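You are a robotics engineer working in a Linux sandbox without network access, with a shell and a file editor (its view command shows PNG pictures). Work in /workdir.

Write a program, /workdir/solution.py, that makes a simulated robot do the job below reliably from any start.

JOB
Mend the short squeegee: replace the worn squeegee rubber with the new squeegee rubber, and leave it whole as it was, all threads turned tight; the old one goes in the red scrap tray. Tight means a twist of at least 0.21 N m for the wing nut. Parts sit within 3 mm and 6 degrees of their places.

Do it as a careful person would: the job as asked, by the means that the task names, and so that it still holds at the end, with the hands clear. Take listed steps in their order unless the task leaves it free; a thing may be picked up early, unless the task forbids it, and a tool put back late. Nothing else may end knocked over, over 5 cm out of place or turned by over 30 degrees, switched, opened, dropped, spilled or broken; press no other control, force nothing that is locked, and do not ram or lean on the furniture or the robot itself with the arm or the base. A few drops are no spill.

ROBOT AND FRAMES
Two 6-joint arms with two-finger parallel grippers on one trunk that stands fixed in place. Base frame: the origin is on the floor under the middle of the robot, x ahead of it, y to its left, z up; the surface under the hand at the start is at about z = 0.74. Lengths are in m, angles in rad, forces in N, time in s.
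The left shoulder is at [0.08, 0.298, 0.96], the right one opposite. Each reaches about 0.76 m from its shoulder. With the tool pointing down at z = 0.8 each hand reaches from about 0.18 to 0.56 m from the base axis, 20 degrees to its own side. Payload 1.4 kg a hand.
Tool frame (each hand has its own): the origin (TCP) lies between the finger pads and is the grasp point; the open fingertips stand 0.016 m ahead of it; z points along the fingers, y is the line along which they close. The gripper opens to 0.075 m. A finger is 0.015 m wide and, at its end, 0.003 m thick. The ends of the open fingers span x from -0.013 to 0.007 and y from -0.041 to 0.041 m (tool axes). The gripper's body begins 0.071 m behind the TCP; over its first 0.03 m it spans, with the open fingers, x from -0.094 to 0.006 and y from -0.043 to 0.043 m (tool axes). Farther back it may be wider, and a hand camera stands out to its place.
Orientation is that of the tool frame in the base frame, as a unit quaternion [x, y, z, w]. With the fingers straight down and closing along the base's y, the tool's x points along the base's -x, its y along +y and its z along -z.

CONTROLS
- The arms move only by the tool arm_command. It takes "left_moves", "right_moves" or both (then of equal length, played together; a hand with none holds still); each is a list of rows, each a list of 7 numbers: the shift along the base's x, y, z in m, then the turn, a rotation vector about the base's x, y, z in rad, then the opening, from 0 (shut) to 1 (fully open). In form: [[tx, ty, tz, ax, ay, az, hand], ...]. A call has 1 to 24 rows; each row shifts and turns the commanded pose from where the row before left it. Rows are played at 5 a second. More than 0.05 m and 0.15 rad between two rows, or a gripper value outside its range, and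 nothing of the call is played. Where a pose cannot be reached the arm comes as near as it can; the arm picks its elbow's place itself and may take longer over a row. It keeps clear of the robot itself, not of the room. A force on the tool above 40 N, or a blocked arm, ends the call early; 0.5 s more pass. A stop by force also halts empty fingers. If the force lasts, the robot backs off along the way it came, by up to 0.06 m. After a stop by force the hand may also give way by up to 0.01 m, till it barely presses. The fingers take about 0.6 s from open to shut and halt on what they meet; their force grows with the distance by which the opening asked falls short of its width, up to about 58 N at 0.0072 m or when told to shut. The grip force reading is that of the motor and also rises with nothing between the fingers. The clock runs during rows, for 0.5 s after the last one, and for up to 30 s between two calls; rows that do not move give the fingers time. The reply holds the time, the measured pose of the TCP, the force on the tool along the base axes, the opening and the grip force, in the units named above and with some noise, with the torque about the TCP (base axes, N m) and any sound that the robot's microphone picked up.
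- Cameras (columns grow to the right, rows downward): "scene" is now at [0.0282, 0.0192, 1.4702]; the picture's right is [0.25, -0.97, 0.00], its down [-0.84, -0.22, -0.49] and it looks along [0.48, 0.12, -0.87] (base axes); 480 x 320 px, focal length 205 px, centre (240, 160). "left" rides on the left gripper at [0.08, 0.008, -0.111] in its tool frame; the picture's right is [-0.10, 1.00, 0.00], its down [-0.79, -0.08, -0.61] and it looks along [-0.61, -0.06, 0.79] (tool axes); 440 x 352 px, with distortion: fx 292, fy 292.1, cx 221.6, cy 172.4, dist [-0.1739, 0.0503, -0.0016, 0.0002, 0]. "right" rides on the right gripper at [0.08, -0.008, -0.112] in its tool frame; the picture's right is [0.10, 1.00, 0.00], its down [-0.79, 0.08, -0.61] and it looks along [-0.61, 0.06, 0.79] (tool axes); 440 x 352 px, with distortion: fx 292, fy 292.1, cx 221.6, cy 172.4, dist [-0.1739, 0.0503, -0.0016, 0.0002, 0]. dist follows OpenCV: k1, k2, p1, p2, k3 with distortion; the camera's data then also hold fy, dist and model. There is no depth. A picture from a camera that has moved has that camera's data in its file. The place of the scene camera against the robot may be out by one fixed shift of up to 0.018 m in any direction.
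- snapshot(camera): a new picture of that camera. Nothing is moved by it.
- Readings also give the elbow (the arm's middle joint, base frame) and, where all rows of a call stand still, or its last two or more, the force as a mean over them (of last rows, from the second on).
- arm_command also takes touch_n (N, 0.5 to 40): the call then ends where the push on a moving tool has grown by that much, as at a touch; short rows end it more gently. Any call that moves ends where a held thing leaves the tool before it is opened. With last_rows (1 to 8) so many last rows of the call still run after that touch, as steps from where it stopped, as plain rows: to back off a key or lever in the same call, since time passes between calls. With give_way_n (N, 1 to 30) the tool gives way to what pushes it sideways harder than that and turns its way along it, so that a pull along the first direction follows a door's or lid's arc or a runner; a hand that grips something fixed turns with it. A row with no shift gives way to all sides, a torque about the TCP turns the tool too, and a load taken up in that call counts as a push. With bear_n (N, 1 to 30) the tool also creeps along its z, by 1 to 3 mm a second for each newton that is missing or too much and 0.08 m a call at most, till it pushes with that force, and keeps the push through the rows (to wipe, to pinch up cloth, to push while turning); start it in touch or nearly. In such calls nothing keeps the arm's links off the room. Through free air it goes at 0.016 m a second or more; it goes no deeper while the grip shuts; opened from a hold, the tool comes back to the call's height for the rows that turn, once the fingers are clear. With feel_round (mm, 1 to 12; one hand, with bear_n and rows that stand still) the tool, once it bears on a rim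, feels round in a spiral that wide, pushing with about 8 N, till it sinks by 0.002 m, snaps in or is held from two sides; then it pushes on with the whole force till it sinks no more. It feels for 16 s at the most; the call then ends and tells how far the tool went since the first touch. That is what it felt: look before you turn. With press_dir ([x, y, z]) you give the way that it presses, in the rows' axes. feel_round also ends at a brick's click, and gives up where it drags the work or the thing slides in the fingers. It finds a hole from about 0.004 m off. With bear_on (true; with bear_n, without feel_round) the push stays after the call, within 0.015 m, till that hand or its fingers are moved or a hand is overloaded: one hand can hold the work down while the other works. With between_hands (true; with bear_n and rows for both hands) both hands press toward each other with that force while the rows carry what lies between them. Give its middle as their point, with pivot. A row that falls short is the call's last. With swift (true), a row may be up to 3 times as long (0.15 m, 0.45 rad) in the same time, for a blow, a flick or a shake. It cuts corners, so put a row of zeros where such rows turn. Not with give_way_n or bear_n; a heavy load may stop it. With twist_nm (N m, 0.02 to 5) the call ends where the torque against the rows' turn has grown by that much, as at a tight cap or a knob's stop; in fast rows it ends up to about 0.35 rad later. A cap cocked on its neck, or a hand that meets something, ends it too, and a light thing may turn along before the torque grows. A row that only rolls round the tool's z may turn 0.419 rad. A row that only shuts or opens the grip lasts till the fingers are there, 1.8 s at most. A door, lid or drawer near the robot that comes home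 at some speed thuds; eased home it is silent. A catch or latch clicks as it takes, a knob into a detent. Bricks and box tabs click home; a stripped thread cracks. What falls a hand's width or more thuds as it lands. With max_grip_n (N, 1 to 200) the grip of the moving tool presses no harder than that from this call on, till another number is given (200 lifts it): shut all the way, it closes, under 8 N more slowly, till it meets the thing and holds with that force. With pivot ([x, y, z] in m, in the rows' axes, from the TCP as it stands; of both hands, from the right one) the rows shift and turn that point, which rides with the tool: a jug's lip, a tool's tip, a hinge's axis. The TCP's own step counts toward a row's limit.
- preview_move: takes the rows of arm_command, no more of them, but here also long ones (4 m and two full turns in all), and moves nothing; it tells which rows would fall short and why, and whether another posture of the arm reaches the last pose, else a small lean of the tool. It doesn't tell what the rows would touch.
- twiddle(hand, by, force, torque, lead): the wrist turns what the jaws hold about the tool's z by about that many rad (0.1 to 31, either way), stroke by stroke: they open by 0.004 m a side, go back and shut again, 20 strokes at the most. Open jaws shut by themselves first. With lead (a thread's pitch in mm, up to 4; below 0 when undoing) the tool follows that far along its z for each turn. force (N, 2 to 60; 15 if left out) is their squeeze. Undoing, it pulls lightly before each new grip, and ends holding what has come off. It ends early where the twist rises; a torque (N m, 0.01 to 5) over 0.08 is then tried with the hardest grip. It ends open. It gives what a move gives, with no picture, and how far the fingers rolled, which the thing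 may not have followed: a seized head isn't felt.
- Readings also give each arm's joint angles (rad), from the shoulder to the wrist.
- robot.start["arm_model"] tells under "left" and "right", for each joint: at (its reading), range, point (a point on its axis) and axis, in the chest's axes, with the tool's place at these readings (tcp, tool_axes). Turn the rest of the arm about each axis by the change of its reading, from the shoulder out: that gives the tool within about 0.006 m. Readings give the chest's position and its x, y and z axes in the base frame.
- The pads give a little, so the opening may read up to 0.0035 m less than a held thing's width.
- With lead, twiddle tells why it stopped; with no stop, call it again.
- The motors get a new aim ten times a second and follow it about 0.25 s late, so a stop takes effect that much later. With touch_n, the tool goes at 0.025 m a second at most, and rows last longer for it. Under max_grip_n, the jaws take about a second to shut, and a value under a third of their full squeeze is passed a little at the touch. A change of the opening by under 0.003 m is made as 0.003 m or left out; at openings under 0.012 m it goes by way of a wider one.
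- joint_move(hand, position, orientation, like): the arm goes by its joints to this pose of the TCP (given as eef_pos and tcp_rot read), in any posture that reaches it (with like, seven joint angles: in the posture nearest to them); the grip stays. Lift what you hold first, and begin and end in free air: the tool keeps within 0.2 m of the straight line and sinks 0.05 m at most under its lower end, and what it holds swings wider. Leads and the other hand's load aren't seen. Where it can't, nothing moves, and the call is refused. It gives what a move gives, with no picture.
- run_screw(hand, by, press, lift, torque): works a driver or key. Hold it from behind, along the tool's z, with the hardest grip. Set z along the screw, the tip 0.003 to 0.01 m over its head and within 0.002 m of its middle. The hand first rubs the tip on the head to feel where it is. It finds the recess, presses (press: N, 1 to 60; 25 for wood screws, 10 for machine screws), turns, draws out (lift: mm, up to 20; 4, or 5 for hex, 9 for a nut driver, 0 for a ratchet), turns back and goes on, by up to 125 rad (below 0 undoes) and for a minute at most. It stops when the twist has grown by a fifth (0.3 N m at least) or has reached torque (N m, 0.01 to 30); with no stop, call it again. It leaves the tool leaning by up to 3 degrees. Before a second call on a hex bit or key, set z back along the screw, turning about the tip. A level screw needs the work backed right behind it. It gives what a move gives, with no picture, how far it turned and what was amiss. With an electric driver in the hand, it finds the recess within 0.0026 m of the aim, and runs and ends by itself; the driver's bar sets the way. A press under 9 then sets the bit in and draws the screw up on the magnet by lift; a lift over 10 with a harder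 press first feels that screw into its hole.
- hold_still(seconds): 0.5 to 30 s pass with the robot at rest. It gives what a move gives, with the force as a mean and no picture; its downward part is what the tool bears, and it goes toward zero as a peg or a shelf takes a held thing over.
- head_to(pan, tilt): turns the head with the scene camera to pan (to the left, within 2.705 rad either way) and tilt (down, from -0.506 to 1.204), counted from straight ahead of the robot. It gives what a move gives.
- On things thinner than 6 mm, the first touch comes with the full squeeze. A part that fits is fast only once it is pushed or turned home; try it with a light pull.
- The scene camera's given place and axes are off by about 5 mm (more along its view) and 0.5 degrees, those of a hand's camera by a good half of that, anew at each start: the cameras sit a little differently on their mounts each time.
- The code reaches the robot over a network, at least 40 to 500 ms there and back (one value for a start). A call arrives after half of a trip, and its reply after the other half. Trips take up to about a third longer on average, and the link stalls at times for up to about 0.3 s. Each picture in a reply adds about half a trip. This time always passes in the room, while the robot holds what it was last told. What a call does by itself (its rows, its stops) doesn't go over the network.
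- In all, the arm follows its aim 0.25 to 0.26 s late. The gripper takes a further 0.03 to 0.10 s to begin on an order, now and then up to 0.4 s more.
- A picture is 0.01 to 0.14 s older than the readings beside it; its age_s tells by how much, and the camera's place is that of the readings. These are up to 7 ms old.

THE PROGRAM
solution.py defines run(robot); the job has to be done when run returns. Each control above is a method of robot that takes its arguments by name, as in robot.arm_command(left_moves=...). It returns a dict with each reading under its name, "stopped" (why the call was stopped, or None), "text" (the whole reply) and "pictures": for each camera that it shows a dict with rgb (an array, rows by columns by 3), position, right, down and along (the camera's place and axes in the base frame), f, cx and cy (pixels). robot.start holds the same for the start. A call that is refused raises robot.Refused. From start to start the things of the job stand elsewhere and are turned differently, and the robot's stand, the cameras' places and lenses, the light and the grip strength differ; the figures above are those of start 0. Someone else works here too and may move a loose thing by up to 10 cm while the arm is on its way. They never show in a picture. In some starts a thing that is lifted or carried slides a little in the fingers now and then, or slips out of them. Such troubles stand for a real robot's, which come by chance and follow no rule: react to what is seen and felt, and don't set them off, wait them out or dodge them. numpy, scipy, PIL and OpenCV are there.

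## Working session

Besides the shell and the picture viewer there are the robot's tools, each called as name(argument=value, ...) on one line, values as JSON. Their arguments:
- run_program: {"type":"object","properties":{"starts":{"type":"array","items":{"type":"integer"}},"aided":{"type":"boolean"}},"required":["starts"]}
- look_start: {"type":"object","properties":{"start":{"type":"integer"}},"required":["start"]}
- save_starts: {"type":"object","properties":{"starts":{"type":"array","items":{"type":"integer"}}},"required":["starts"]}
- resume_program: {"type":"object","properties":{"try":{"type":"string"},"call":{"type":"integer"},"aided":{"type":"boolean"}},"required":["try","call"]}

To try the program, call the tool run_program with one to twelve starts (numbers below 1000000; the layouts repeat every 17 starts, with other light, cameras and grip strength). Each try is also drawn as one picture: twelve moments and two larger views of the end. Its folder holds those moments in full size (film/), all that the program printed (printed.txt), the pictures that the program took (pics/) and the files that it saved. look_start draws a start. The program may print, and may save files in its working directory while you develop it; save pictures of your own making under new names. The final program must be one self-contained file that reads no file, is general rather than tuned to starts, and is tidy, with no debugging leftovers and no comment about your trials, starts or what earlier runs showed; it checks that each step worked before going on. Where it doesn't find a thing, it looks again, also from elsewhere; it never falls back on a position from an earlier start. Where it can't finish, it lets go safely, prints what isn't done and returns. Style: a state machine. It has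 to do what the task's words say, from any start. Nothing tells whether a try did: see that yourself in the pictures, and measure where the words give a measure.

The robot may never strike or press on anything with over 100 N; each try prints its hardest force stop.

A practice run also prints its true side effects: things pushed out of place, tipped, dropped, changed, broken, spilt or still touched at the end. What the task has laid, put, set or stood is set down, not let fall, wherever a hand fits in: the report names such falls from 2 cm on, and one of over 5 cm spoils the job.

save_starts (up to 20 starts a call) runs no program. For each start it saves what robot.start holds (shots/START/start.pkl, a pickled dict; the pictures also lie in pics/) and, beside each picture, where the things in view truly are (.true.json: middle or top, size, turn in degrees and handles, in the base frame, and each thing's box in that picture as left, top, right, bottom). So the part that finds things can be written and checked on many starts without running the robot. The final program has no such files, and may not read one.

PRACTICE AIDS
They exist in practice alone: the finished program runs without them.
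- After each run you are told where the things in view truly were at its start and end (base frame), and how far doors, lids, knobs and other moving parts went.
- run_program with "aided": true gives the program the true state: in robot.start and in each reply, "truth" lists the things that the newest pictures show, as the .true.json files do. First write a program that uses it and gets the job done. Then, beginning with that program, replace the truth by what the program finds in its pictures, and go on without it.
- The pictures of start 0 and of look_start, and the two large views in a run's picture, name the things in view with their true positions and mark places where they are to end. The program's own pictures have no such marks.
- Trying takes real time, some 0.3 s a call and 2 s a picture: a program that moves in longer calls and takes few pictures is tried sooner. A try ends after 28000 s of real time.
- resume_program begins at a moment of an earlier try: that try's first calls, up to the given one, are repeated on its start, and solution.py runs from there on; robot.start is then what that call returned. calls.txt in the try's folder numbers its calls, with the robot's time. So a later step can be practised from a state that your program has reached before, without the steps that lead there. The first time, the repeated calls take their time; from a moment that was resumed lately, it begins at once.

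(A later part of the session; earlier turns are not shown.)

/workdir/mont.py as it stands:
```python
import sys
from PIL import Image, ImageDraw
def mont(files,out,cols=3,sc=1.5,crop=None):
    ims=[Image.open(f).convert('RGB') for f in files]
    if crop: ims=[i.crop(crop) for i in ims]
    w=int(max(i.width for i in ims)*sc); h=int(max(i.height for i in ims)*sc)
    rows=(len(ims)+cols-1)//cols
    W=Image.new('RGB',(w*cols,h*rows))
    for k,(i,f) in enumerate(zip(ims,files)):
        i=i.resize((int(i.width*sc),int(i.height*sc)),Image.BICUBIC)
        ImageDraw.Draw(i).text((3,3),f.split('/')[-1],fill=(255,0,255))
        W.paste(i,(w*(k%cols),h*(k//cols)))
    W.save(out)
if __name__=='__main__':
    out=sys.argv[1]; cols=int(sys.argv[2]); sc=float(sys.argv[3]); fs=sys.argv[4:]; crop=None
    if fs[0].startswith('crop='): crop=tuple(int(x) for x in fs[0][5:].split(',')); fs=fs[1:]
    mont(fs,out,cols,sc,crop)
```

```bash
cd /workdir && sed -n 1,420p src/g_job.py
```

```text
# ---------------------------------------------------------------- handling

class Handling(Cell):
    """Finding, taking, carrying and setting down parts, and turning nuts."""
    FEELERS = np.array([(0, 0), (0, 0), (0, 0), (0, 1), (0, -1), (1, 0), (-1, 0), (0, 2), (0, -2)]) * 0.001

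    def __init__(self, robot):
        super().__init__(robot)
        self.holder = Holder()
        self.bar = Slab("clamp bar", "dark", BAR_HALF, 0.0, RUBBER_TOP)
        self.old = Slab("worn rubber", "orange", RUBBER_HALF, RUBBER_HOLE_X, PLATE_TOP)
        self.new = Slab("new rubber", "green", RUBBER_HALF, RUBBER_HOLE_X)
        self.tray = Tray()
        self.nuts = [Nut(1), Nut(-1)]
        self.nuts[0].twin, self.nuts[1].twin = self.nuts[::-1]
        self.failed_grips, self.pushes = Counter(), Counter()

    # -- finding

    def search(self, part, holding=None):
        """Looks from more and more places round where a part was last seen. Yields each picture, and how far it reaches."""
        grid = [np.array([x, y]) for x in (-0.17, -0.08, 0.02) for y in np.arange(-0.3, 0.31, 0.1)]
        for place in [part.T[:2, 3]] + sorted(grid, key=lambda p: np.linalg.norm(p - part.T[:2, 3]))[:12]:
            if holding:
                hand, pose = holding, np.r_[place, holding.pose[2:]]
            else:
                hand = min(self.hands, key=lambda h: np.linalg.norm(place - h.shoulder()[:2]) + 0.04 * h.parked)
                lean = LEAN if place[0] > BOARD_FRONT else -LEAN
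                pose = np.r_[min(place[0], 0.05), place[1], 0.1, hand.bearing(place), lean]
            with suppress(OutOfReach):
                self.travel(hand, self.within_reach(hand, pose), None if holding else FULL_OPEN)
            yield self.look_past_load(hand), 0.14 + np.linalg.norm(place - part.T[:2, 3])

    def find(self, part, holding=None):
        """Finds a part, and returns the picture that shows it. A nut that lies on its side is stood up."""
        views, fallen = [], FallenNut()
        for view, reach in self.search(part, holding):
            if part.spot([view], reach):
                return view
            views.append(view)
        if isinstance(part, Nut) and fallen.seek([view for view in views if view.sure]):
            return self.stand_up(part, fallen)
        raise Trouble(f"the {part.name} was not found")

    def find_again(self, part):
        """Finds a lost part. A slab is looked at along its length as well, which tells its height and how it leans."""
        view = self.find(part)
        grip = self.plan(part, part.T, part.T) if isinstance(part, Slab) else None
        if grip:
            self.travel(grip.hand, self.within_reach(grip.hand, grip.pose(part.T, 0.075 - part.T[2, 3])), FULL_OPEN)
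            part.lost = True
            part.spot([view, self.look(grip.hand)], 0.04)
            part.lost = False

    def look_past_load(self, hand):
        view = self.look(hand)
        if hand.load:
            hand.load.follow(view)
            view.hidden = view.hidden | hand.load.cover(view)
        return view

    def room(self, part, T, share=1.0):
        """The gap between the nearest other thing and the open fingers round the part at T, over that share of its length."""
        def spine(thing, F, span=1.0):
            if isinstance(thing, Nut):
                return F[None, :2, 3]
            return apply(F @ thing.middle, np.outer(np.linspace(-span, span, 17), thing.half * (0, 1, 0)))[:, :2]

        others = [(spine(p, p.T), p.opening / 2) for p in (self.bar, self.old, self.new, self.tray, *self.nuts) if p is not part]
        others += [(spine(self.bar, frame((x, 0, 0))), 0.025) for x in (-RUBBER_HOLE_X, HANDLE_X)]
        own = spine(part, T, share)[:, None]
        return min(np.linalg.norm(own - points, axis=-1).min() - half for points, half in others) - part.opening / 2

    def free_places(self, part):
        """Frames on the bare board before the squeegee, clear of the other parts, the handiest first.

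        Nuts go where the long parts need not pass over them: to the outer row or, where that is too near the robot,
        to the end of the inner row that is away from the tray."""
        if isinstance(part, Nut):
            wish = OUTER_ROW, 0.06 * part.end
            if apply(inv(self.hands[0].work), (*wish, 0))[0] < NEAREST_PLACE:
                wish = INNER_ROW, -0.18 * np.sign(self.tray.T[1, 3]) + 0.03 * part.end
            places = [frame((x, y, 0)) for x in (OUTER_ROW, INNER_ROW) for y in np.arange(-0.21, 0.22, 0.03)]
        else:
            wish = INNER_ROW, 0.0
            places = [frame((x - part.middle[0, 3], y, 0)) for x in (INNER_ROW, OUTER_ROW) for y in np.arange(-0.24, 0.25, 0.04)]
        return sorted((T for T in places if self.room(part, T) > 0.008), key=lambda T: np.linalg.norm(T[:2, 3] - wish))

    # -- taking

    def holding(self, part):
        return next((hand for hand in self.hands if hand.load is part), None)

    def goal_for(self, grip, part, goal):
        """A nut may face any way at its goal: it is turned to suit the wrist."""
        if isinstance(part, Nut):
            return flat_frame(*goal[:3, 3], grip.hand.bearing(goal[:3, 3]) - grip.angle)
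        return goal

    def plan(self, part, T, goal):
        """The best grip for bringing the part from T to goal, or None."""
        def ease(grip):
            ends = (T, self.goal_for(grip, part, goal))
            poses = [grip.pose(F, up) for F in ends for up in (0, max(0.0, CARRY_HEIGHT - F[2, 3]))]
            return min(0.14, *(grip.hand.margin(p) for p in poses))

        def cost(grip):
            return grip.cost + 0.015 * grip.hand.parked + 0.04 * self.failed_grips[part, grip.kind]

        grips = [(grip, ease(grip)) for hand in self.hands for grip in part.grips(hand)]
        return max((g for g in grips if g[1] > 0), key=lambda g: g[1] - cost(g[0]), default=(None,))[0]

    def close_in(self, grip, part):
        """Brings the open fingers round the part, looking on the way. Tells whether the part stayed where it was.

        Close up, the fingers' shadows may hide a slab's edges; it then counts as lying where it was last seen."""
        hand, tolerance = grip.hand, np.array([0.002, 0.002, 0.0014])
        self.travel(hand, grip.pose(part.T, part.height + 0.018), part.opening)
        earlier = []
        for k, above in enumerate([part.height + 0.003] + [0] * 9):
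            before, view = part.T, self.look(hand)
            part.lost = not part.spot(earlier + [view]) and (k == 0 or isinstance(part, Nut))
            moved = apart(level(part.T), level(before)) > 0.008
            if moved and isinstance(part, Slab):
                part.T, part.lost = before, True
            if moved or part.lost:
                return False
            if k == 0:
                self.flatten(part, 10 * DEG)
            if k < 2 and isinstance(part, Nut):
                earlier = [view]
            pose = grip.pose(part.T, above)
            off = gap(hand.frame_of(pose), view.tool)
            landed = hand.force[2] > HARD_PUSH
            if k > 1 and (abs(off[:3]) < tolerance * (1 + (k - 2) / 8) + (0, 0, 0.0016 * landed)).all():
                return True
            if k and landed and hand.miss()[2] < -0.003:
                self.keep_place(hand)
                self.flatten(part, 6 * DEG)
                self.draw_clear(part)
                return False
            if np.linalg.norm(hand.force) > 2 * HARD_PUSH:
                self.keep_place(hand)
                break
            self.check(hand, hand.correct(pose, np.array([0.7, 0.7, 0.8]) / max(1, k / 4)))
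        raise Trouble(f"the fingers did not get round the {part.name}")

    def flatten(self, part, angle):
        """Pushes a loose slab flat where it leans by more than the angle. The step then begins anew."""
        loose = isinstance(part, Slab) and np.linalg.norm((part.T @ part.middle - part.middle)[:2, 3]) > 0.005
        if loose and abs(part.roll()) > angle and self.pushes[part] < 3 and self.push_flat(part):
            self.pushes[part] += 1
            raise Trouble(f"the {part.name} did not lie flat and had to be pushed")

    def push_flat(self, part):
        """Pushes a slab from behind its upper edge, so that it slides off what it leans on or tips to its freer side.

        The fingertips pass over the tray's rim. Tells whether there was an edge to push."""
        grip, flat, side = self.plan(part, part.T, part.T), level(part.T @ part.middle), np.sign(part.roll())
        cos, sin = np.cos(part.roll()), abs(np.sin(part.roll()))
        on_edge = cos * part.width < sin * part.height
        if on_edge:
            side = max((-1, 1), key=lambda s: self.room(part, flat @ frame((-s * part.width / 2, 0, 0)) @ inv(part.middle)))
        edge, top = part.half[::2] @ (cos, sin), flat[2, 3] + part.half[::2] @ (sin, cos)
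        height = top - (0.006 if on_edge else 0.0035)
        if self.tray.near(flat, 0.05):
            height = max(height, self.tray.height + 0.0045)
        if grip is None or height > top:
            return False
        behind, beyond = (np.r_[apply(flat, (side * x, 0, 0))[:2], height, grip.pose(part.T)[3:]]
                          for x in (edge + 0.009, edge - 0.025))
        hand, part.lost = grip.hand, True
        self.travel(hand, behind + (0, 0, 0.02, 0, 0), 0.002)
        self.look(hand)
        self.check(hand, hand.correct(behind + (0, 0, 0.012, 0, 0)))
        self.lower(hand, behind)
        self.look(hand)
        self.check(hand, hand.correct(behind))
        self.check(hand, hand.move(beyond, pace=0.003, rest=1))
        return True

    def draw_clear(self, part):
        """Makes room for the fingers: they hook behind one end of a slab and draw it past what it lies against."""
        def merit(option):
            hook, T = option
            front = T @ part.middle @ frame((0, -np.sign(hook.point[1]) * part.half[1], 0))
            sound = (front[0, 3] > BOARD_FRONT + 0.02 and not self.tray.near(front, part.half[0] - 0.003)
                     and min(hook.hand.margin(hook.pose(F)) for F in (part.T, T)) > 0)
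            return min(self.room(part, T, 0.35), 0.004) - 0.02 * apart(T, part.T) if sound else -1.0

        if not isinstance(part, Slab) or part.corners(part.T)[:, 2].min() > 0.003:
            raise Trouble(f"something bars the fingers' way to the {part.name}")
        options = [(part.hook(hand, side), part.T @ frame((0, side * far, 0)))
                   for hand in self.hands for side in (-1, 1) for far in np.arange(0.04, 0.19, 0.02)]
        hook, T = max(options, key=merit)
        if merit((hook, T)) == -1.0:
            raise Trouble(f"the {part.name} cannot be drawn clear")
        hand = hook.hand
        self.travel(hand, hook.pose(part.T, 0.025), 0.008)
        self.look(hand)
        if self.lower(hand, hook.pose(part.T)) < 0.003:
            self.check(hand, hand.move(hook.pose(T), pace=0.005, rest=1))
            self.check(hand, hand.move(hook.pose(T) + 0.008 * np.r_[unit(part.T[:3, 3] - T[:3, 3]), 0, 0], rest=1))
            part.T = T
        part.lost = True

    def stand_up(self, nut, fallen):
        """Lays a fallen nut where there is room, and tips it onto its hub. Returns the picture that shows it standing.

        The hand takes it leaning far one way, and sets it down leaning far the other."""
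        def ease(option):
            T, *grips = option
            margin = min(0.1, *(g.hand.margin(g.pose(T, up)) for g in grips for up in (0, 0.06)))
            room = min(0.035, *(self.room(nut, T @ frame((x, 0, 0))) for x in (-0.02, 0.03, 0.08)))
            return 2 * margin + 6 * room - abs(apply(inv(self.hands[0].work), T[:3, 3])[1]) / 2

        options = [(flat_frame(MIDDLE_ROW, y, 0, yaw), *(Grip(hand, (-0.004, 0, 0.0055), 0, lean, 0) for lean in FARTHEST_LEANS))
                   for y in np.arange(-0.2, 0.21, 0.04) for yaw in (-np.pi / 2, np.pi / 2) for hand in self.hands]
        place, first, last = max(options, key=ease)
        hand, nut.T = first.hand, fallen.T
        self.set_down(self.pick(fallen, place), place)
        nut.T = place
        if self.take(first, fallen):
            self.travel(hand, last.pose(place, 0.02))
            self.lower(hand, last.pose(place))
            self.let_go(hand)
        self.travel(hand, first.pose(place, 0.06))
        view = self.look(hand)
        if not nut.spot([view], 0.03):
            raise Trouble("the wing nut still lies on its side")
        return view

    def pick(self, part, goal):
        """Takes the part with a hand that can bring it to goal, and lifts it. Returns that hand."""
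        if self.holding(part):
            return self.holding(part)
        for _ in range(5):
            if part.lost:
                self.find_again(part)
            self.flatten(part, 25 * DEG)
            grip = self.plan(part, part.T, goal)
            if grip is None:
                self.hand_over(part, goal)
            elif self.take(grip, part):
                self.rise(grip.hand, CARRY_HEIGHT + GRIP_HEIGHT)
                return grip.hand
        raise Trouble(f"the {part.name} could not be taken")

    def take(self, grip, part):
        """Grips the part, unless it has moved meanwhile. Tells whether it did."""
        hand = grip.hand
        try:
            if not self.close_in(grip, part):
                return False
            self.check(hand, hand.jaws(0, max_grip_n=FULL_GRIP))
            if not hand.spans(part):
                raise Trouble(f"the grip missed the {part.name}")
        except Trouble:
            self.failed_grips[part, grip.kind] += 1
            part.lost = True
            raise
        part.take(self.look(hand))
        hand.load, self.pushes[part] = part, 0
        self.keep_place(hand)
        return True

    def keep_place(self, hand):
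        """Makes the place where the tool has come to rest its commanded one, with no push to either side."""
        hand.pose = np.r_[hand.where()[:3, 3], hand.pose[3:]]
        hand.trim = np.r_[-hand.unread[:3], hand.trim[3:]]

    def hand_over(self, part, goal):
        """Brings a part to a place from which the other hand can take it on to goal."""
        for place in self.free_places(part):
            if self.plan(part, part.T, place) and self.plan(part, place, goal):
                return self.set_down(self.pick(part, place), place)
        part.lost = True
        raise Trouble(f"the {part.name} is out of reach")

    # -- placing

    def pose_for(self, hand, goal, z=None):
        """The hand's pose that puts its load at goal, or over it at the height z."""
        part = hand.load
        goal = flat_frame(*goal[:2, 3], goal[2, 3] if z is None else z, yaw_of(goal))
        if isinstance(part, Nut):
            goal = flat_frame(*goal[:3, 3], hand.bearing(goal[:3, 3]) - yaw_of(inv(part.held)))
        return pose_of(goal @ inv(part.held), hand.bearing(goal[:3, 3]))

    def let_go(self, hand):
        part, hand.load = hand.load, None
        part.T = level(hand.where() @ part.held)
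        self.keep_place(hand)
        self.check(hand, hand.jaws(hand.width + 0.011))
        self.check(hand, hand.move(hand.shifted(z=0.012), pace=0.003, rest=1))
        return part

    def set_down(self, hand, goal):
        """Carries the load to goal, lowers it until it rests, and lets go."""
        part = hand.load
        self.travel(hand, self.pose_for(hand, goal, goal[2, 3] + 0.025))
        known = part.follow(self.look(hand)) and hand.spans(part)
        self.check(hand, hand.correct(self.pose_for(hand, goal, goal[2, 3] + 0.012)))
        self.check(hand, hand.correct(self.pose_for(hand, goal, goal[2, 3] + (0.005 if known else 0.011))))
        self.lower(hand, self.pose_for(hand, goal, goal[2, 3] - 0.0015))
        self.let_go(hand)
        part.T = flat_frame(*part.T[:2, 3], goal[2, 3], yaw_of(part.T))
        if not part.spot([self.look(hand)]):
            part.lost = True

    def set_aside(self, part):
        hand = self.holding(part)
        for place in self.free_places(part):
            if hand.margin(self.pose_for(hand, place)) > 0.02 if hand else part.lost or self.plan(part, part.T, place):
                return self.set_down(self.pick(part, place), place)
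        raise Trouble(f"there is no free place for the {part.name}")

    def measure_studs(self, hand, end, foot):
        """Finds the stud at that end, or both for 0, from across and from along the squeegee.

        Where a fallen part hides them, they count as standing where they were last seen."""
        for height in (0.07, 0.085):
            views = []
            for yaw in (0, -hand.sign * np.pi / 2):
                self.travel(hand, self.within_reach(hand, (0, end * STUD_Y, height, yaw, LEAN)), FULL_OPEN)
                views.append(self.look(hand))
            if all(view.sure for view in views) and self.holder.spot(views, (end,) if end else (-1, 1), foot):
                return
        if not self.holder.seen:
            raise Trouble("the studs were not made out")

    def enter_studs(self, hand, end):
        """Brings the holes of the load onto the tops of the studs; where it lands on them, it tries again a little aside."""
        part = hand.load
        for feeler in self.FEELERS:
            goal = self.holder.stud(end) @ frame((*feeler, 0))
            self.rise(hand, CARRY_HEIGHT + GRIP_HEIGHT)
            self.check(hand, hand.move(self.pose_for(hand, goal, STUD_TOP + 0.016), pace=0.004))
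            self.check(hand, hand.move(self.pose_for(hand, goal, STUD_TOP + 0.011), pace=0.004, rest=2))
            for z in (0.008, 0.0045, 0.0015, -0.003):
                if not part.follow(self.look(hand)) and z > 0.004 or not hand.spans(part):
                    return False
                if hand.force[2] > HARD_PUSH:
                    break
                self.check(hand, hand.correct(self.pose_for(hand, goal, STUD_TOP + z), (0.8, 0.8, 0.8)))
            if self.lower(hand, self.pose_for(hand, goal, STUD_TOP - 0.005)) < 0.003:
                hand.pose[:2] -= feeler
                return True
        return False

    def slide_home(self, hand, end, seat):
        """Lowers the load down the studs; while it catches on their collars, it is eased up and lowered a little aside.

        Returns how far above its seat it stays."""
        part = hand.load
        for k in range(8):
            aside = 0.0005 * np.sqrt(k) * np.array([np.cos(2.4 * k), np.sin(2.4 * k), 0])
            goal = self.holder.stud(end) @ flat_frame(*aside, 0.5 * DEG * np.sin(k))
            pose = self.pose_for(hand, goal, seat - 0.0015)
            if k:
                self.keep_place(hand)
                self.check(hand, hand.move(hand.shifted(z=0.005), rest=1))
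                self.check(hand, hand.correct(np.r_[pose[:2], hand.pose[2], pose[3:]], (0.8, 0.8, 0)))
            self.lower(hand, pose)
            part.follow(self.look(hand))
            short = apply(part.T, part.holes)[:, 2].max() - seat
            if short < 0.004:
                break
        return short

    def put_on_studs(self, part, end, seat):
        """Lowers a part over the stud at that end, or over both for 0, until it rests at the height seat."""
        if not self.holding(part):
            grip = self.plan(part, part.T, self.holder.stud(end, seat))
            self.measure_studs(grip.hand if grip else min(self.hands, key=lambda h: h.parked), end, min(seat, BAR_TOP))
        hand = self.pick(part, self.holder.stud(end, seat))
        if not end:
            self.travel(hand, self.pose_for(hand, self.holder.stud(0) @ frame((-0.04, 0, 0)), CARRY_HEIGHT))
            part.follow(self.look(hand))
        self.travel(hand, self.pose_for(hand, self.holder.stud(end), CARRY_HEIGHT))
        if not self.enter_studs(hand, end):
            self.set_aside(part)
            raise Trouble(f"the {part.name} did not go onto the studs and was set down")
        if self.slide_home(hand, end, seat) > 0.012:
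            raise Trouble(f"the {part.name} sticks on the studs")
        self.let_go(hand)
        part.T = flat_frame(*self.holder.stud(end)[:2, 3], seat, yaw_of(part.T))
        return hand

    def press_down(self, hand, part, seat):
        """Presses a slab that hangs on the studs down with the fingertips, nearer to the stud at which it is higher."""
        heights, lookout = apply(part.T, part.holes)[:, 2], np.r_[hand.pose[:2], STUD_TOP, hand.pose[3:]]
        point = apply(self.holder.T, (0.002, np.clip(5 * (heights[1] - heights[0]), -0.015, 0.015), heights.max() + part.height))
        self.travel(hand, np.r_[point + (0, 0, 0.015), hand.pose[3:]], 0.004)
        self.look(hand)
        self.check(hand, hand.correct(np.r_[point + (0, 0, 0.006), hand.pose[3:]]))
        self.lower(hand, np.r_[point[:2], seat + part.height - 0.002, hand.pose[3:]])
        self.travel(hand, lookout, part.opening)

    # -- turning nuts

    def turning_hand(self, nut):
        def ease(hand):
            p = self.holder.stud(nut.end, THREAD_START)[:3, 3]
            margins = [hand.margin(np.r_[p, hand.bearing(p) + a, LEAN]) for a in (-np.pi / 2, 0, np.pi / 2)]
            return min(0.14, *margins) - 0.015 * hand.parked

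        return max(self.hands, key=ease)

    def nut_pose(self, hand, nut, angle, above=0.0):
        """The hand's pose at the nut on its stud, turned by angle from the middle of the wrist's range."""
        x, y, z = nut.T[:3, 3]
        return np.array([x, y, max(z + 0.004, BAR_TOP + 0.0055) + above, hand.bearing(nut.T[:3, 3]) + angle, LEAN])

    def gauge(self, hand, nut):
        """Measures how high a nut sits on its stud and how its wings stand, from two sides.

        Returns the wrist's own friction in turning clockwise from the one to the other."""
        self.travel_short(hand, self.nut_pose(hand, nut, np.pi / 3, 0.018))
        views, drag = [self.look(hand)], []
```

```bash
cd /workdir && sed -n 420,740p src/g_job.py
```

```text
        views, drag = [self.look(hand)], []
        for angle in (0, -np.pi / 6, -np.pi / 3):
            self.check(hand, hand.move(self.nut_pose(hand, nut, angle, 0.018), rest=2))
            drag.append(hand.twisting())
        views.append(self.look(hand))
        T = flat_frame(*self.holder.stud(nut.end)[:2, 3], (BAR_TOP + THREAD_START) / 2, yaw_of(nut.T))
        T, fit = nut.match(views, T, 0.003, np.pi / 2, 0.004)
        if fit < 0.22:
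            raise Trouble("the wing nut was not seen on its stud")
        nut.T = T
        nut.wound = T[2, 3] if T[2, 3] < THREAD_START - 0.0007 else max(nut.wound, min(T[2, 3], THREAD_START))
        return np.mean(drag)

    def travel_short(self, hand, pose):
        """Goes to a pose above a nut, directly where the hand is at that nut already."""
        if hand.parked or np.linalg.norm(hand.pose[:2] - pose[:2]) > 0.012:
            return self.travel(hand, pose, SWING_OPEN)
        self.ease_open(hand, SWING_OPEN)
        self.check(hand, hand.move(np.r_[pose[:3], hand.pose[3:]], pace=0.006))
        self.check(hand, hand.move(pose, spin=0.3, rest=1))

    def ease_open(self, hand, opening):
        """Takes the push and most of the twist off whatever the fingers grip, and opens them."""
        self.keep_place(hand)
        self.check(hand, hand.move(hand.shifted(z=-0.001, yaw=0.6 * gap(hand.read, hand.aim)[5])))
        self.check(hand, hand.jaws(opening, max_grip_n=FULL_GRIP))

    def strokes(self, hand, nut, sense, count):
        """Grips a nut by its hub count times over, and yields each time the angle by which the wrist can turn it.

        The sense is 1 for undoing and -1 for doing up. The hand bears down, and grips hard only where the nut may be
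        tight, so that the squeegee stays flat in its cleats."""
        begin = np.clip(wrap(sense * (yaw_of(nut.T) - hand.bearing(nut.T[:3, 3])) + 0.2, np.pi) - 0.2, -np.pi / 2, np.pi / 2)
        self.check(hand, hand.move(self.nut_pose(hand, nut, sense * begin, 0.018), spin=0.3))
        self.check(hand, hand.move(self.nut_pose(hand, nut, sense * begin, 0.008), pace=0.004, rest=1))
        self.look(hand)
        self.check(hand, hand.correct(self.nut_pose(hand, nut, sense * begin)))
        trim = hand.trim
        for k in range(count):
            pose = self.nut_pose(hand, nut, sense * begin)
            if k:
                self.ease_open(hand, SWING_OPEN)
                above = self.nut_pose(hand, nut, sense * begin, 0.005 - trim[2])
                way = np.r_[above[:3], hand.pose[3:]], above, pose
                self.check(hand, hand.move(*way, trim=trim, pace=0.004, spin=0.35, rest=2))
            self.settle(hand, pose)
            trim = hand.trim
            self.check(hand, hand.jaws(0, max_grip_n=FULL_GRIP if nut.T[2, 3] < BAR_TOP + PITCH else LIGHT_GRIP))
            if not hand.spans(nut):
                raise Trouble("the grip missed the hub of the wing nut")
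            self.keep_place(hand)
            self.check(hand, hand.move(hand.shifted(z=-BEAR_DOWN)))
            yield np.pi / 2 - begin
            begin = -np.pi / 2

    def settle(self, hand, pose):
        """Corrects the hand's place until it is close enough to pose for a grip."""
        for k in range(9):
            off = abs(hand.miss()[:3]) / (0.0018, 0.0018, 0.0013)
            if off.max() < 1 + k / 10:
                return
            if off.max() > 7:
                break
            self.check(hand, hand.correct(pose, np.array([0.7, 0.7, 0.8]) / (1 + k / 6)))
        raise Trouble("the hand did not come to rest at the wing nut")

    def swing(self, hand, nut, angle, **options):
        """Turns the gripped nut about its stud, and follows its thread. Returns why it ended early, or None."""
        arm, climb, start = hand.where()[:3, 3] - nut.T[:3, 3], angle * PITCH / (2 * np.pi), hand.pose
        poses = [start + np.r_[(turn((0, 0, s * angle)) - np.eye(3)) @ arm + (0, 0, s * climb), s * angle, 0]
                 for s in np.linspace(0, 1, int(abs(angle) / 0.7) + 2)[1:]]
        why = hand.move(*poses, **options)
        nut.wound = (nut.wound if angle > 0 else nut.T[2, 3]) + (hand.pose[3] - start[3]) * PITCH / (2 * np.pi)
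        nut.T = flat_frame(*nut.T[:2, 3], np.clip(nut.wound, BAR_TOP, THREAD_START), hand.pose[3])
        return why

    def undo(self, hand, nut, height):
        """Undoes a nut by half turns until it is wound up to that height."""
        nut.snug = False
        for angle in self.strokes(hand, nut, 1, 20):
            self.check(hand, self.swing(hand, nut, angle, spin=0.33, rest=1))
            if nut.wound > height:
                break

    def run_down(self, hand, nut, count):
        """Does a nut up briskly by half turns. Tells whether it ran freely."""
        return not any(self.swing(hand, nut, -angle, spin=0.3, rest=1, twist_nm=TIGHT * 0.8)
                       for angle in self.strokes(hand, nut, -1, count))

    def tighten(self, hand, nut, drag):
        """Does a nut up in steps that grow shorter as the twist rises. Tells whether it became tight.

        A nut that keeps turning under load is left for a fresh grip, which tells its twist more truly."""
        spare, loaded = TIGHT / 4, 0.0
        for left in self.strokes(hand, nut, -1, 5):
            while left > 1e-6:
                step = min(left, 5 * DEG if nut.snug else np.clip(0.9 * spare / NUT_STIFFNESS + 2 * DEG, 4 * DEG, 35 * DEG))
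                self.check(hand, self.swing(hand, nut, -step, rest=2))
                torque = hand.twisting() - drag
                left, spare = left - step, min(TIGHT - torque, spare + 0.12)
                loaded = loaded + step if torque > TIGHT / 3 else 0.0
                if spare < 0 or loaded > 70 * DEG:
                    print(f"the wing nut holds a twist of {torque:.2f} N m")
                    nut.snug = True
                    return spare < 0
        return False

    def make_tight(self, nut):
        """Turns a nut on its stud until it is down and holds the twist."""
        hand = self.turning_hand(nut)
        drag = self.gauge(hand, nut)
        for _ in range(7):
            free = 0 if nut.snug else int((min(nut.T[2, 3], THREAD_START) - BAR_TOP - 0.0007) / PITCH * 2)
            stiff = not self.run_down(hand, nut, free) if free > 1 else self.tighten(hand, nut, drag)
            drag = self.gauge(hand, nut)
            down = nut.T[2, 3] < BAR_TOP + 0.0012
            nut.snug = nut.snug and down
            if stiff and not down:
                self.undo(hand, nut, nut.wound + 2 * PITCH)
                raise Trouble("the wing nut binds before it is down")
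            if stiff and free <= 1:
                return
        raise Trouble("the wing nut does not become tight")


# ---------------------------------------------------------------- the job

class Job(Handling):
    """The state machine. Each state does one step, checks it, and names the next state."""
    STEPS = {"survey_bench": "find the squeegee and the parts", "unscrew_nut": "unscrew the wing nuts",
             "remove_nut": "take the wing nuts off", "remove_bar": "take the clamp bar off",
             "scrap_old": "put the worn rubber in the scrap tray", "fit_new": "fit the new rubber",
             "fit_bar": "put the clamp bar back", "fit_nut": "put the wing nuts back",
             "tighten_nut": "tighten the wing nuts", "try_nuts": "check that both wing nuts are tight",
             "inspect": "check the mended squeegee"}
    TRIES = 8

    def __init__(self, robot):
        super().__init__(robot)
        self.state, self.nut = "survey_bench", self.nuts[0]
        self.mended = False
        self.tries = Counter()
        # A picture that cannot be evaluated fails its step like any other trouble.
        self.setbacks = (Trouble, robot.Refused, ValueError, IndexError, cv2.error)

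    def run(self):
        while self.state in self.STEPS and self.tries[self.state, self.nut.end] < self.TRIES:
            self.step()
        self.finish()

    def step(self):
        self.tries[self.state, self.nut.end] += 1
        print(f"step: {self.STEPS[self.state]}")
        try:
            self.state = getattr(self, self.state)()
        except self.setbacks as trouble:
            print(f"failed: {trouble}")
            for hand in self.hands:
                self.attempt(self.free_hand, hand)

    def attempt(self, action, hand):
        try:
            action(hand)
        except self.setbacks as trouble:
            print(f"the {hand.side} hand: {trouble}")

    def free_hand(self, hand):
        """Frees a hand from whatever it grips, save a load that the step can go on with, and takes it up."""
        if isinstance(hand.load, FallenNut):
            self.unload_here(hand)
        if not hand.load and hand.opening < 0.01:
            self.ease_open(hand, min(FULL_OPEN, max(hand.width + 0.012, 0.03)))
        self.rise(hand, CARRY_HEIGHT + GRIP_HEIGHT)

    def unload_here(self, hand):
        """Lowers the load until it rests on whatever is under it, and lets go."""
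        self.lower(hand, np.r_[hand.pose[:2], BENCH_TOP, hand.pose[3:]])
        self.let_go(hand)

    def finish(self):
        """Leaves the hands empty and clear, and tells how far the job has got."""
        for hand in self.hands:
            for unload in (lambda h: self.set_aside(h.load), self.unload_here):
                if hand.load:
                    self.attempt(unload, hand)
            if not hand.parked:
                self.attempt(self.park, hand)
        if self.state == "done":
            print("done: the new rubber is clamped, both wing nuts are tight, and the worn rubber is in the scrap tray")
        else:
            print("not done: " + "; ".join(self.STEPS[name] for name in self.steps_left()))

    def steps_left(self):
        names = list(self.STEPS)
        if self.mended:
            return list(dict.fromkeys([self.state, "inspect"]))
        other_nut_waits = (self.state, self.nut) in (("remove_nut", self.nuts[0]), ("tighten_nut", self.nuts[1]))
        return names[names.index(self.state) - other_nut_waits:]

    # -- states

    def survey_bench(self):
        for hand in self.hands:
            hand.forget()
            if self.board.views and not hand.parked:
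                self.park(hand)
        self.board = Board()
        self.find_squeegee_from_afar()
        self.survey()
        for part in (self.new, self.tray):
            part.lost = True
            if not part.spot(self.board.views, 0.36):
                self.find(part)
        return "unscrew_nut"

    def unscrew_nut(self):
        nut = self.nut
        hand = self.turning_hand(nut)
        for _ in range(5):
            self.gauge(hand, nut)
            if nut.wound > THREAD_CLEARED:
                return "remove_nut"
            self.undo(hand, nut, THREAD_CLEARED)
        raise Trouble("the wing nut does not come free")

    def remove_nut(self):
        self.set_aside(self.nut)
        if self.nut is self.nuts[0]:
            self.nut = self.nuts[1]
            return "unscrew_nut"
        return "remove_bar"

    def remove_bar(self):
        self.set_aside(self.bar)
        return "scrap_old"

    def place_in_tray(self):
        T = self.tray.T @ frame((-self.old.middle[0, 3], 0, TRAY_FLOOR))
        return min((T, self.old.turned(T)), key=lambda F: abs(wrap(yaw_of(F) - yaw_of(self.old.T))))

    def old_is_in_tray(self):
        self.find(self.tray)
        self.find_again(self.old)
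        return self.tray.holds(self.old)

    def scrap_old(self):
        if self.holding(self.old) or not self.old.lost or not self.old_is_in_tray():
            self.lay_in_tray()
        return "inspect" if self.mended else "fit_new"

    def lay_in_tray(self):
        hand = self.pick(self.old, self.place_in_tray())
        for k in range(5):
            before, views = self.tray.T, []
            for shift in ((-0.07, 0.04, 0) if k else -0.08 * unit(before[:3, 3]), (0, 0, 0)):
                self.travel(hand, self.within_reach(hand, self.pose_for(hand, frame(shift) @ self.place_in_tray(), CARRY_HEIGHT)))
                views.append(self.look_past_load(hand))
            if not self.tray.spot(views):
                self.find(self.tray, hand)
            elif apart(self.tray.T, before) < 0.01:
                break
        else:
            raise Trouble("the scrap tray was not made out")
        if hand.margin(self.pose_for(hand, self.place_in_tray())) < 0:
            self.set_aside(self.old)
            raise Trouble("the scrap tray is out of reach with this grip")
        self.set_down(hand, self.place_in_tray())
        if not self.tray.holds(self.old):
            self.old.lost = True
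            raise Trouble("the worn rubber does not lie in the scrap tray")

    def fit_slab(self, part, seat):
        """Puts a slab on its seat. A rubber overhangs the holder, and may tip a little until the bar lies on it."""
        hand = self.put_on_studs(part, 0, seat)
        for _ in range(6):
            seen = part.spot([self.look(hand)], 0.03)
            off = gap(part.T, self.holder.stud(0, seat))
            if not seen or abs(off[:2]).max() > 0.005:
                break
            if (abs(off[2:5]) < (0.004, 3 * DEG, 9 * DEG)).all():
                return
            self.press_down(hand, part, seat)
        raise Trouble(f"the {part.name} does not lie on its seat")

    def fit_new(self):
        self.fit_slab(self.new, PLATE_TOP)
        return "fit_bar"

    def fit_bar(self):
        self.fit_slab(self.bar, RUBBER_TOP)
        self.nut = self.nuts[1]
        return "fit_nut"

    def fit_nut(self):
        self.put_on_studs(self.nut, self.nut.end, THREAD_START)
        return "tighten_nut"

    def tighten_nut(self):
        self.make_tight(self.nut)
        if self.nut is self.nuts[1]:
            self.nut = self.nuts[0]
            return "fit_nut"
        return "try_nuts"

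    def try_nuts(self):
        for nut in self.nuts[::-1]:
            self.make_tight(nut)
        return "inspect"

    def inspect(self):
        self.mended = True
        for part in (self.bar, self.tray, self.old):
            self.find(part)
        if apart(self.bar.T, self.holder.stud(0, RUBBER_TOP)) > 0.008:
            raise Trouble("the squeegee is not where it was")
        return "done" if self.tray.holds(self.old) else "scrap_old"


def run(robot):
    Job(robot).run()
```

```bash
cd /workdir && cat src/f_parts.py
```

```text
# ---------------------------------------------------------------- the parts

def surface(x, y):
    """The height of the bench, the board or the assembled squeegee at these places."""
    squeegee, board = abs(y) < BAR_HALF[1], (BOARD_FRONT < x) & (x < BOARD_BACK) & (abs(y) < BOARD_END)
    return np.select([squeegee & (abs(x) < BAR_HALF[0]), squeegee & (abs(x + RUBBER_HOLE_X) < RUBBER_HALF[0]),
                      squeegee & (0 < x) & (x < HANDLE_X), board], [BAR_TOP, RUBBER_TOP, PLATE_TOP, 0.0], BENCH_TOP)


class Grip:
    """How a hand holds a part: at which point of it, how turned against it, and how leaning."""

    def __init__(self, hand, point, angle, lean, cost):
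        self.hand, self.point, self.angle, self.lean, self.cost = hand, point, angle, lean, cost
        self.kind = hand.side, angle, lean

    def pose(self, T, above=0.0):
        p = apply(T, self.point)
        p[2] = max(p[2], min(surface(*p[:2]), 0.0) + GRIP_HEIGHT) + above
        return np.r_[p, self.hand.bearing(p) + wrap(yaw_of(T) + self.angle - self.hand.bearing(p)), self.lean]


class Slab:
    """The clamp bar or a rubber. Its frame T lies on its underside, midway between its holes."""
    LYING = np.array([0.004, 0.006, 0.004, 0.06, 0.1, 0.05])
    NUDGED = np.array([0.003, 0.003, 1e-5, 1e-4, 1e-4, 0.03])
    holes = np.array([(0, -STUD_Y, 0), (0, STUD_Y, 0)])

    def __init__(self, name, colour, half, hole_x=0.0, z=0.0):
        self.name, self.colour, self.half = name, colour, half
        self.width, self.height = 2 * half[0], 2 * half[2]
        self.opening = self.width + 0.016
        self.middle = frame((-hole_x, 0, half[2]))
        self.T = frame((0, 0, z))
        self.lost = False
        self.held = None

    def grips(self, hand):
        """Across its width and a little toward the camera, which then sees both ends."""
        ways = (0.018, 10, 0), (0.018, 17, 0.01), (0.03, 17, 0.02), (0.03, 24, 0.03)
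        return [Grip(hand, (self.middle[0, 3], side * offset, GRIP_HEIGHT), -side * np.pi / 2, lean * DEG, cost)
                for side in (-1, 1) for offset, lean, cost in ways]

    def hook(self, hand, side):
        """The fingers behind the end from which they can draw it toward that side."""
        return Grip(hand, (self.middle[0, 3], -side * (self.half[1] + 0.016), GRIP_HEIGHT), -side * np.pi / 2, LEAN, 0)

    def roll(self):
        """The angle by which it leans about its length."""
        return np.arctan2(self.T[2, 0], self.T[2, 2])

    def corners(self, T):
        return apply(T @ self.middle, np.stack(np.meshgrid(*[(-1, 1)] * 3), -1).reshape(-1, 3) * self.half)

    def cover(self, view):
        return view.cover(self.T @ self.middle, -self.half - 0.001, self.half + 0.001)

    def shade(self, view):
        """An image that is high on this part."""
        if self.colour == "dark":
            return darkness(view)
        return 200 * (view.greenness + (view.warmth / 2 if self.colour == "orange" else 0))

    def fit(self, views, T, spread, reaches=(10, 8, 6, 4, 2, 2)):
        """The frame near T at which the outline fits the pictures, and the share of it that was found."""
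        shots = [(v, self.shade(v), box_shape(v, self.half), v.hidden) for v in views]
        x, share = fit_outline(shots, lambda y: T @ twist(y) @ self.middle, spread, reaches)
        return T @ twist(x), share

    def seek(self, views, z, reach, swing):
        """The rough frame of the part at the height z, within reach and swing of where it was, and its fit."""
        pattern, top, fit = slab_pattern(self.colour, self.half), self.T @ self.middle, 0.0
        for far, wide, step, notch in ((reach, swing, 0.002, 3 * DEG), (0.006, 3 * DEG, 0.001, DEG)):
            yaws = yaw_of(top) + np.arange(-wide, wide + 1e-6, notch)
            top, fit = find_pattern(views, z + self.height, top[:2, 3], far, yaws, pattern, step)
        return top @ frame((0, 0, -self.half[2])) @ inv(self.middle), fit

    def turned(self, T):
        return T @ self.middle @ flat_frame(0, 0, 0, np.pi) @ inv(self.middle)

    def rolled(self, T, angle):
        return T @ self.middle @ twist((0, 0, 0, 0, -angle, 0)) @ inv(self.middle)

    def overlap(self, views, T):
        """How well the part's colour fills its outline at T and ends there, from 0 to 1."""
        filled, whole, box, around = 0, 300, T @ self.middle, self.half + (0.004, 0.02, 0)
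        for view in views:
            colour = view.colour(self.colour) * (1 - view.hidden)
            inside = view.cover(box, -self.half, self.half) * (1 - view.hidden)
            filled += (colour * inside).sum()
            whole += np.maximum(inside, colour * view.cover(box, -around, around)).sum()
        return filled / whole

    def judge(self, views, guess, spread, reaches=(20, 14, 10, 6, 4, 2, 2)):
        """The frame that fits best near a guess, and its score. Lying flat scores a little more, and what cannot be 0."""
        T, share = self.fit(views, guess, spread, reaches)
        overlap = self.overlap(views, T)
        on_bench = (T @ self.middle)[0, 3] > BOARD_FRONT - 0.01 and self.corners(T)[:, 2].min() > BENCH_TOP - 0.006
        seen = share > 0.45 and overlap > 0.4 or share > 0.3 and overlap > 0.8
        return T, (share + overlap - min(0.08, np.linalg.norm(T[:2, 2]) / 3)) * (seen and on_bench)

    def spot(self, views, reach=0.14):
        """Finds the part in the pictures. Tells whether it did.

        One picture tells its distance poorly, so it counts as unmoved unless another place fits clearly better."""
        near, fit = self.seek(views, self.T[2, 3], 0.012, 6 * DEG)
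        T, score = self.judge(views, self.T, self.LYING, (10, 8, 6, 4, 2, 2))
        unmoved = score and not self.lost and apart(T, self.T) < 0.006
        found = [(T, score + 0.2 * unmoved), self.judge(views, near, self.LYING)]
        if self.lost or max(s for _, s in found) < 1.5 or self.seek(views, self.T[2, 3], reach, np.pi / 2)[1] > fit + 0.1:
            for z in (0.0, 0.008, 0.016, 0.03):
                rough, fit = self.seek(views, z, reach, np.pi / 2)
                if fit > 0.35:
                    found.append(self.judge(views, rough, self.LYING * 2))
        if self.lost:
            rough, _ = self.seek(views, self.half[0] - self.half[2], reach, np.pi / 2)
            found += [self.judge(views, self.rolled(rough, angle * DEG), self.LYING * 2) for angle in (-45, 45, 90)]
        T, score = max(found, key=lambda f: f[1])
        if not score:
            return False
        T = T if T[2, 2] > 0 else self.rolled(T, np.pi)
        if self.middle[0, 3] and (self.lost or apart(T, self.T) > 0.02):
            T = min((T, self.turned(T)), key=lambda F: self.light_in_holes(views, F))
        self.T, self.lost = T, False
        return True

    def light_in_holes(self, views, T):
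        holes = apply(T, self.holes + (0, 0, self.height - 0.001))
        return sum(sample(cv2.erode(v.lightness, disk(2)), v.pixels(holes)[None]).sum() for v in views)

    def take(self, view):
        """Notes how the part sits in the fingers that have just shut on it."""
        floor = min((0.0, 0.008, PLATE_TOP, RUBBER_TOP), key=lambda z: abs(z - self.T[2, 3]))
        if tilt_of(self.T) < 2 * DEG and abs(floor - self.T[2, 3]) < 0.002:
            self.T, _ = self.fit([view], flat_frame(*self.T[:2, 3], floor, yaw_of(self.T)), self.NUDGED)
        else:
            self.T, _ = self.fit([view], self.T, self.LYING)
        self.held = inv(view.tool) @ self.T

    def edges(self, eye):
        """The edges of its top, of its holes and of the end that faces eye."""
        (x, y, _), m, top = self.half, self.middle[0, 3], self.height
        ends = (-1, top), (1, top), (np.sign(eye[1]), 0)
        return np.vstack([line_edges((m - x, s * y, z), (m + x, s * y, z), 10) for s, z in ends]
                         + [line_edges((m + s * x, -y, top), (m + s * x, y, top), 10) for s in (-1, 1)]
                         + [circle_edges(0, s * STUD_Y, top, 0.0036, 14) for s in (-1, 1)])

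    def follow(self, view):
        """Looks how far the part has sunk and swung between the fingers, and allows for it. Tells whether its seat is known."""
        guess, pivot = view.tool @ self.held, inv(self.held)[:3, 3] + (0, 0, 0.002)
        shots = [(view, self.edges(apply(inv(guess), view.eye)) - np.r_[pivot, 0, 0, 0])]
        steps = 1, 0.002, 0.001, 0.02, 1, 1
        T, fit = match_edges(shots, guess @ frame(pivot), (0, 0, 0.003, 0.25, 0, 0), steps)
        shifted, better = match_edges(shots, guess @ frame(pivot), (0, 0.012, 0.003, 0.25, 0, 0), steps)
        known = fit > max(0.4, better - 0.07)
        if better > 0.4:
            self.held = inv(view.tool) @ (T if known else shifted) @ frame(-pivot)
        self.T = view.tool @ self.held
        return known


class Tray(Slab):
    """The scrap tray. It stands level, and is told by its red silhouette."""

    def __init__(self):
        super().__init__("scrap tray", "red", TRAY_HALF)

    def fit(self, views, T):
        """The frame near T whose box holds all the red, with only red within its rim; and the fit in the worst picture."""
        seen = [(1 - v.hidden) * (1 - v.colour("orange")) for v in views]
        red = [v.colour("red") * s for v, s in zip(views, seen)]
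        other = [s - r for s, r in zip(seen, red)]

        def totals(images, F, foot=0.0, margin=0.0):
            x, y = self.half[:2] + margin
            return np.array([image[v.cover(F, (-x, -y, foot), (x, y, self.height)) > 0].sum() for v, image in zip(views, images)])

        moves = np.stack(np.meshgrid(*[(0, 1, -1)] * 3), -1).reshape(-1, 3)
        for step in (0.016, 0.008, 0.004, 0.002, 0.001):
            for _ in range(12):
                frames = [T @ flat_frame(x, y, 0, 10 * yaw) for x, y, yaw in moves * step]
                gain = np.array([(totals(red, F) - totals(other, F, self.height)).sum() for F in frames])
                best = np.argmax(gain - 3000 * step * abs(moves).sum(1))
                T = frames[best]
                if best == 0:
                    break
        whole = totals(red, T, margin=0.03) + totals(other, T, self.height)
        return T, min((totals(red, T) / np.maximum(whole, 1))[whole > 3000], default=0.0)

    def spot(self, views, reach=0.14):
        T, fit = self.fit(views, self.T)
        if self.lost or fit < 0.8:
            T, fit = self.fit(views, self.seek(views, 0.0, reach, np.pi / 2)[0])
        if fit > 0.75:
            self.T, self.lost = T, False
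        return fit > 0.75

    def near(self, T, reach):
        return (abs((inv(self.T) @ T)[:2, 3]) < self.half[:2] + reach).all()

    def holds(self, slab):
        corners = slab.corners(inv(self.T) @ slab.T)
        return not slab.lost and (abs(corners[:, :2]) < self.half[:2]).all() and corners[:, 2].max() < self.height


class Nut:
    """A wing nut. Its frame T lies under its hub, with x along the wings.

    wound is the height that it would have on its stud if the thread had no end; snug, that it has borne a twist."""
    EDGES = nut_edges()
    name, width, height, opening, holes = "wing nut", 0.0125, 0.019, 0.03, np.zeros((1, 3))

    def __init__(self, end):
        self.end = end
        self.T = flat_frame(0, end * STUD_Y, BAR_TOP, np.pi / 2)
        self.wound = BAR_TOP
        self.lost = self.snug = False
        self.held = self.twin = None

    def grips(self, hand):
        """By the hub, with the wings between the fingers."""
        return [Grip(hand, (0, 0, GRIP_HEIGHT), angle, lean * DEG, cost)
                for angle in (0, np.pi) for lean, cost in ((10, 0), (16, 0.01), (0, 0.015), (-10, 0.03))]

    def cover(self, view):
        return view.cover(self.T, (-0.016, -0.007, 0), (0.016, 0.007, self.height))

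    def match(self, views, T, reach, swing, rise=0.0):
        return match_edges([(v, self.EDGES) for v in views], T, (*np.broadcast_to(reach, 2), rise, 0, 0, swing),
                           (0.001, 0.001, 0.001, 1, 1, 0.15))

    def hubs(self, view, reach):
        """The likeliest places of a hub that stands on something, out of line with the studs and the other nut."""
        steps = np.arange(-reach, reach, 0.001)
        x, y = (a.ravel() for a in np.meshgrid(self.T[0, 3] + steps, self.T[1, 3] + steps))
        P = np.c_[x, y, surface(x, y)]
        free = view.inside(view.pixels(P), 12)
        decoys = [(stud, 0.004) for stud in Slab.holes + (0, 0, STUD_TOP)] + [(apply(self.twin.T, (0, 0, HUB_TOP)), 0.018)]
        for decoy, radius in decoys:
            free &= np.linalg.norm(np.cross(P + (0, 0, HUB_TOP) - decoy, unit(decoy - view.eye)), axis=1) > radius
        frames, fit = np.tile(np.eye(4), (free.sum(), 1, 1)), np.zeros(len(P), np.float32)
        frames[:, :3, 3] = P[free]
        if free.any():
            fit[free] = edge_fit(view, self.EDGES[:44:2], frames)
        peaks = np.flatnonzero((fit == cv2.dilate(fit.reshape(len(steps), -1), disk(5)).ravel()) & (fit > 0.25))
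        return P[peaks[np.argsort(-fit[peaks])][:16]]

    def spot(self, views, reach=0.14):
        """Finds the nut in the pictures: where it was, on its stud, or upright somewhere near.

        Just where it was, fainter edges will do, as it looks dark under the gripper."""
        on_stud = flat_frame(0, self.end * STUD_Y, THREAD_START, yaw_of(self.T))
        T, fit = self.match(views, self.T, 0.004, np.pi / 2)
        unmoved = (abs(gap(T, self.T)) < np.repeat([0.0015, 10 * DEG], 3)).all()
        if self.lost or fit < (0.2 if unmoved else 0.3):
            found = [self.match(views, on_stud, 0.003, np.pi / 2)]
            found += [self.match(views, flat_frame(*p, yaw_of(self.T)), 0.001, np.pi / 2) for p in self.hubs(views[-1], reach)]
            T, fit = max(found, key=lambda f: f[1])
            if fit < 0.36:
                return False
        self.T, self.lost = T, False
        return True

    def seat(self, view, reach, swing=0.0):
        """The nut's frame between the fingers, sought within reach and swing of where it was taken, and its fit."""
        T = view.tool @ self.held
        edges = held_nut_edges(np.sign(apply(inv(T), view.eye)[0]))
        return match_edges([(view, edges)], T, (reach, 0, 0, 0, swing, 0), (reach / 8, 1, 1, 1, 0.05, 1))

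    def take(self, view):
        self.held = inv(view.tool) @ self.T
        self.held[1, 3] = 0
        self.T = self.seat(view, 0.0007)[0]
        self.held = inv(view.tool) @ self.T

    def follow(self, view):
        """Tells whether the nut still sits in the fingers as it was taken."""
        self.T = view.tool @ self.held
        return self.seat(view, 0.0007)[1] > self.seat(view, 0.005, 0.4)[1] - 0.15


class FallenNut:
    """A wing nut on its side. Its frame T lies under its widest place, with x from the hub toward the wings' tips."""
    OWN_FRAME = frame((0, 0, 0.0051), turn((0, 114 * DEG, 0))) @ flat_frame(0, 0, -WING_ELBOW[1], np.pi / 2)
    EDGES = np.c_[apply(OWN_FRAME, nut_side_edges()[:, :3]), nut_side_edges()[:, 3:] @ OWN_FRAME[:3, :3].T]
    FAINTEST = 0.18
    name, width, height, opening = "wing nut", 2 * WING_ELBOW[0], 0.016, 0.043
    middle, half = np.eye(4), np.array([0.01, WING_ELBOW[0], 0.008])

    def __init__(self):
        self.T, self.lost, self.held = np.eye(4), False, None

    def grips(self, hand):
        """By the ends of its wings."""
        return [Grip(hand, (0.002, 0, GRIP_HEIGHT), angle, lean * DEG, cost)
                for angle in (0, np.pi) for lean, cost in ((0, 0), (10, 0.005), (16, 0.015), (-10, 0.03))]

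    def match(self, views, T, reach, swing):
        return match_edges([(v, self.EDGES) for v in views], T, (reach, reach, 0, 0, 0, swing), (0.001, 0.001, 1, 1, 1, 0.08))

    @staticmethod
    def in_sight(view, P):
        uv = view.pixels(P)
        return view.inside(uv, 20) & (unit(view.eye - P)[:, 2] > 0.65) & (sample(view.hidden, uv[None])[0] == 0)

    def guesses(self, view):
        """Its likeliest frames on the board or the bench."""
        P = view.hit(np.stack(np.meshgrid(np.arange(0, view.w, 2), np.arange(0, view.h * 3 // 4, 2)), -1))
        P += (P - view.eye) * -np.minimum(surface(*P.T[:2]), 0)[:, None] / view.eye[2]
        busy = cv2.blur(np.sqrt(view.gradients()[..., ::2].sum(2)), (31, 31))
        P = P[self.in_sight(view, P) & (surface(*P.T[:2]) <= 0) & (sample(busy, view.pixels(P)[None])[0] > np.median(busy))]
        frames = np.tile([flat_frame(0, 0, 0, yaw * DEG) for yaw in range(0, 360, 10)], (len(P), 1, 1, 1))
        frames[:, :, :3, 3] = P[:, None]
        frames = frames.reshape(-1, 4, 4)
        fit = edge_fit(view, self.EDGES[::3], frames)
        for _ in range(5):
            T = frames[np.argmax(fit)]
            fit[np.linalg.norm(frames[:, :2, 3] - T[:2, 3], axis=1) < 0.006] = -1
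            yield T

    def seek(self, views):
        """Finds the place where it shows best in all the pictures together. Tells whether it shows there."""
        found = [(self.T, 0.0)]
        for T in (T for view in views for T in self.guesses(view)):
            seeing = [view for view in views if self.in_sight(view, T[None, :3, 3])[0]]
            T, fit = self.match(seeing, T, 0.001, 0.08)
            found.append((T, fit * len(seeing) / (len(seeing) + 1)))
        self.T, fit = max(found, key=lambda f: f[1])
        return fit > self.FAINTEST

    def spot(self, views, reach=0.0):
        """Finds it again close to where it was. Tells whether it did."""
        T, fit = self.match(views, self.T, 0.004, 0.25)
        if fit > self.FAINTEST:
            self.T, self.lost = T, False
        return fit > self.FAINTEST

    def take(self, view):
        self.held = inv(view.tool) @ self.T
        self.held[1, 3] = 0

    def follow(self, view):
        self.T = view.tool @ self.held
        return True


class Holder:
    """The squeegee's holder; it has a little play between its cleats."""

    def __init__(self):
        self.T, self.seen = np.eye(4), False

    def stud(self, end, z=0.0):
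        return self.T @ frame((0, end * STUD_Y, z))

    def spot(self, views, ends, foot):
        """Finds the studs that show from the height foot up, in pictures from two sides. Tells whether it did."""
        shots = [(v, np.vstack([stud_edges(v.eye - (0, end * STUD_Y, 0), foot) + (0, end * STUD_Y, 0, 0, 0, 0) for end in ends]))
                 for v in views]
        T, fit = match_edges(shots, np.eye(4), (0.003, 0.003, 0, 0, 0, 0.02 * (len(ends) > 1)), (0.0005, 0.0005, 1, 1, 1, 0.01))
        if fit > 0.25:
            self.T, self.seen = T, True
        return fit > 0.25
```

```bash
cd /workdir && ls runs/077_start119/pics/*.png | wc -l; ls runs/077_start119/pics/*.png | xargs -n1 basename | tr '\n' ' '; cd runs/077_start119/pics; python ../../../mont.py /workdir/my/m119.png 4 1 415_left.png 417_left.png 419_left.png 421_left.png 432_left.png 440_left.png 445_right.png 450_right.png 457_right.png 465_right.png 467_right.png 471_left.png
```

```text
94
000_left.png 000_right.png 000_scene.png 001_scene.png 003_left.png 005_left.png 008_left.png 010_left.png 013_left.png 015_left.png 017_left.png 021_left.png 026_right.png 029_right.png 031_right.png 034_right.png 036_right.png 039_right.png 041_right.png 044_right.png 049_left.png 054_left.png 058_left.png 171_left.png 176_left.png 179_left.png 181_left.png 183_left.png 185_left.png 187_left.png 194_left.png 203_left.png 207_left.png 211_left.png 215_left.png 327_left.png 332_left.png 335_left.png 337_left.png 339_left.png 341_left.png 347_left.png 356_left.png 360_left.png 362_left.png 364_left.png 366_left.png 381_left.png 383_left.png 386_left.png 388_left.png 390_left.png 394_left.png 410_left.png 412_left.png 415_left.png 417_left.png 419_left.png 421_left.png 432_left.png 440_left.png 445_right.png 450_right.png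 457_right.png 465_right.png 467_right.png 471_left.png 473_left.png 475_left.png 477_left.png 479_left.png 482_right.png 484_right.png 486_right.png 488_right.png 491_left.png 495_right.png 497_right.png 499_right.png 502_left.png 505_right.png 508_left.png 512_right.png 515_left.png 518_right.png 520_right.png 522_right.png 524_right.png 527_left.png 530_right.png 533_right.png 535_right.png 537_right.png 540_left.png 
```

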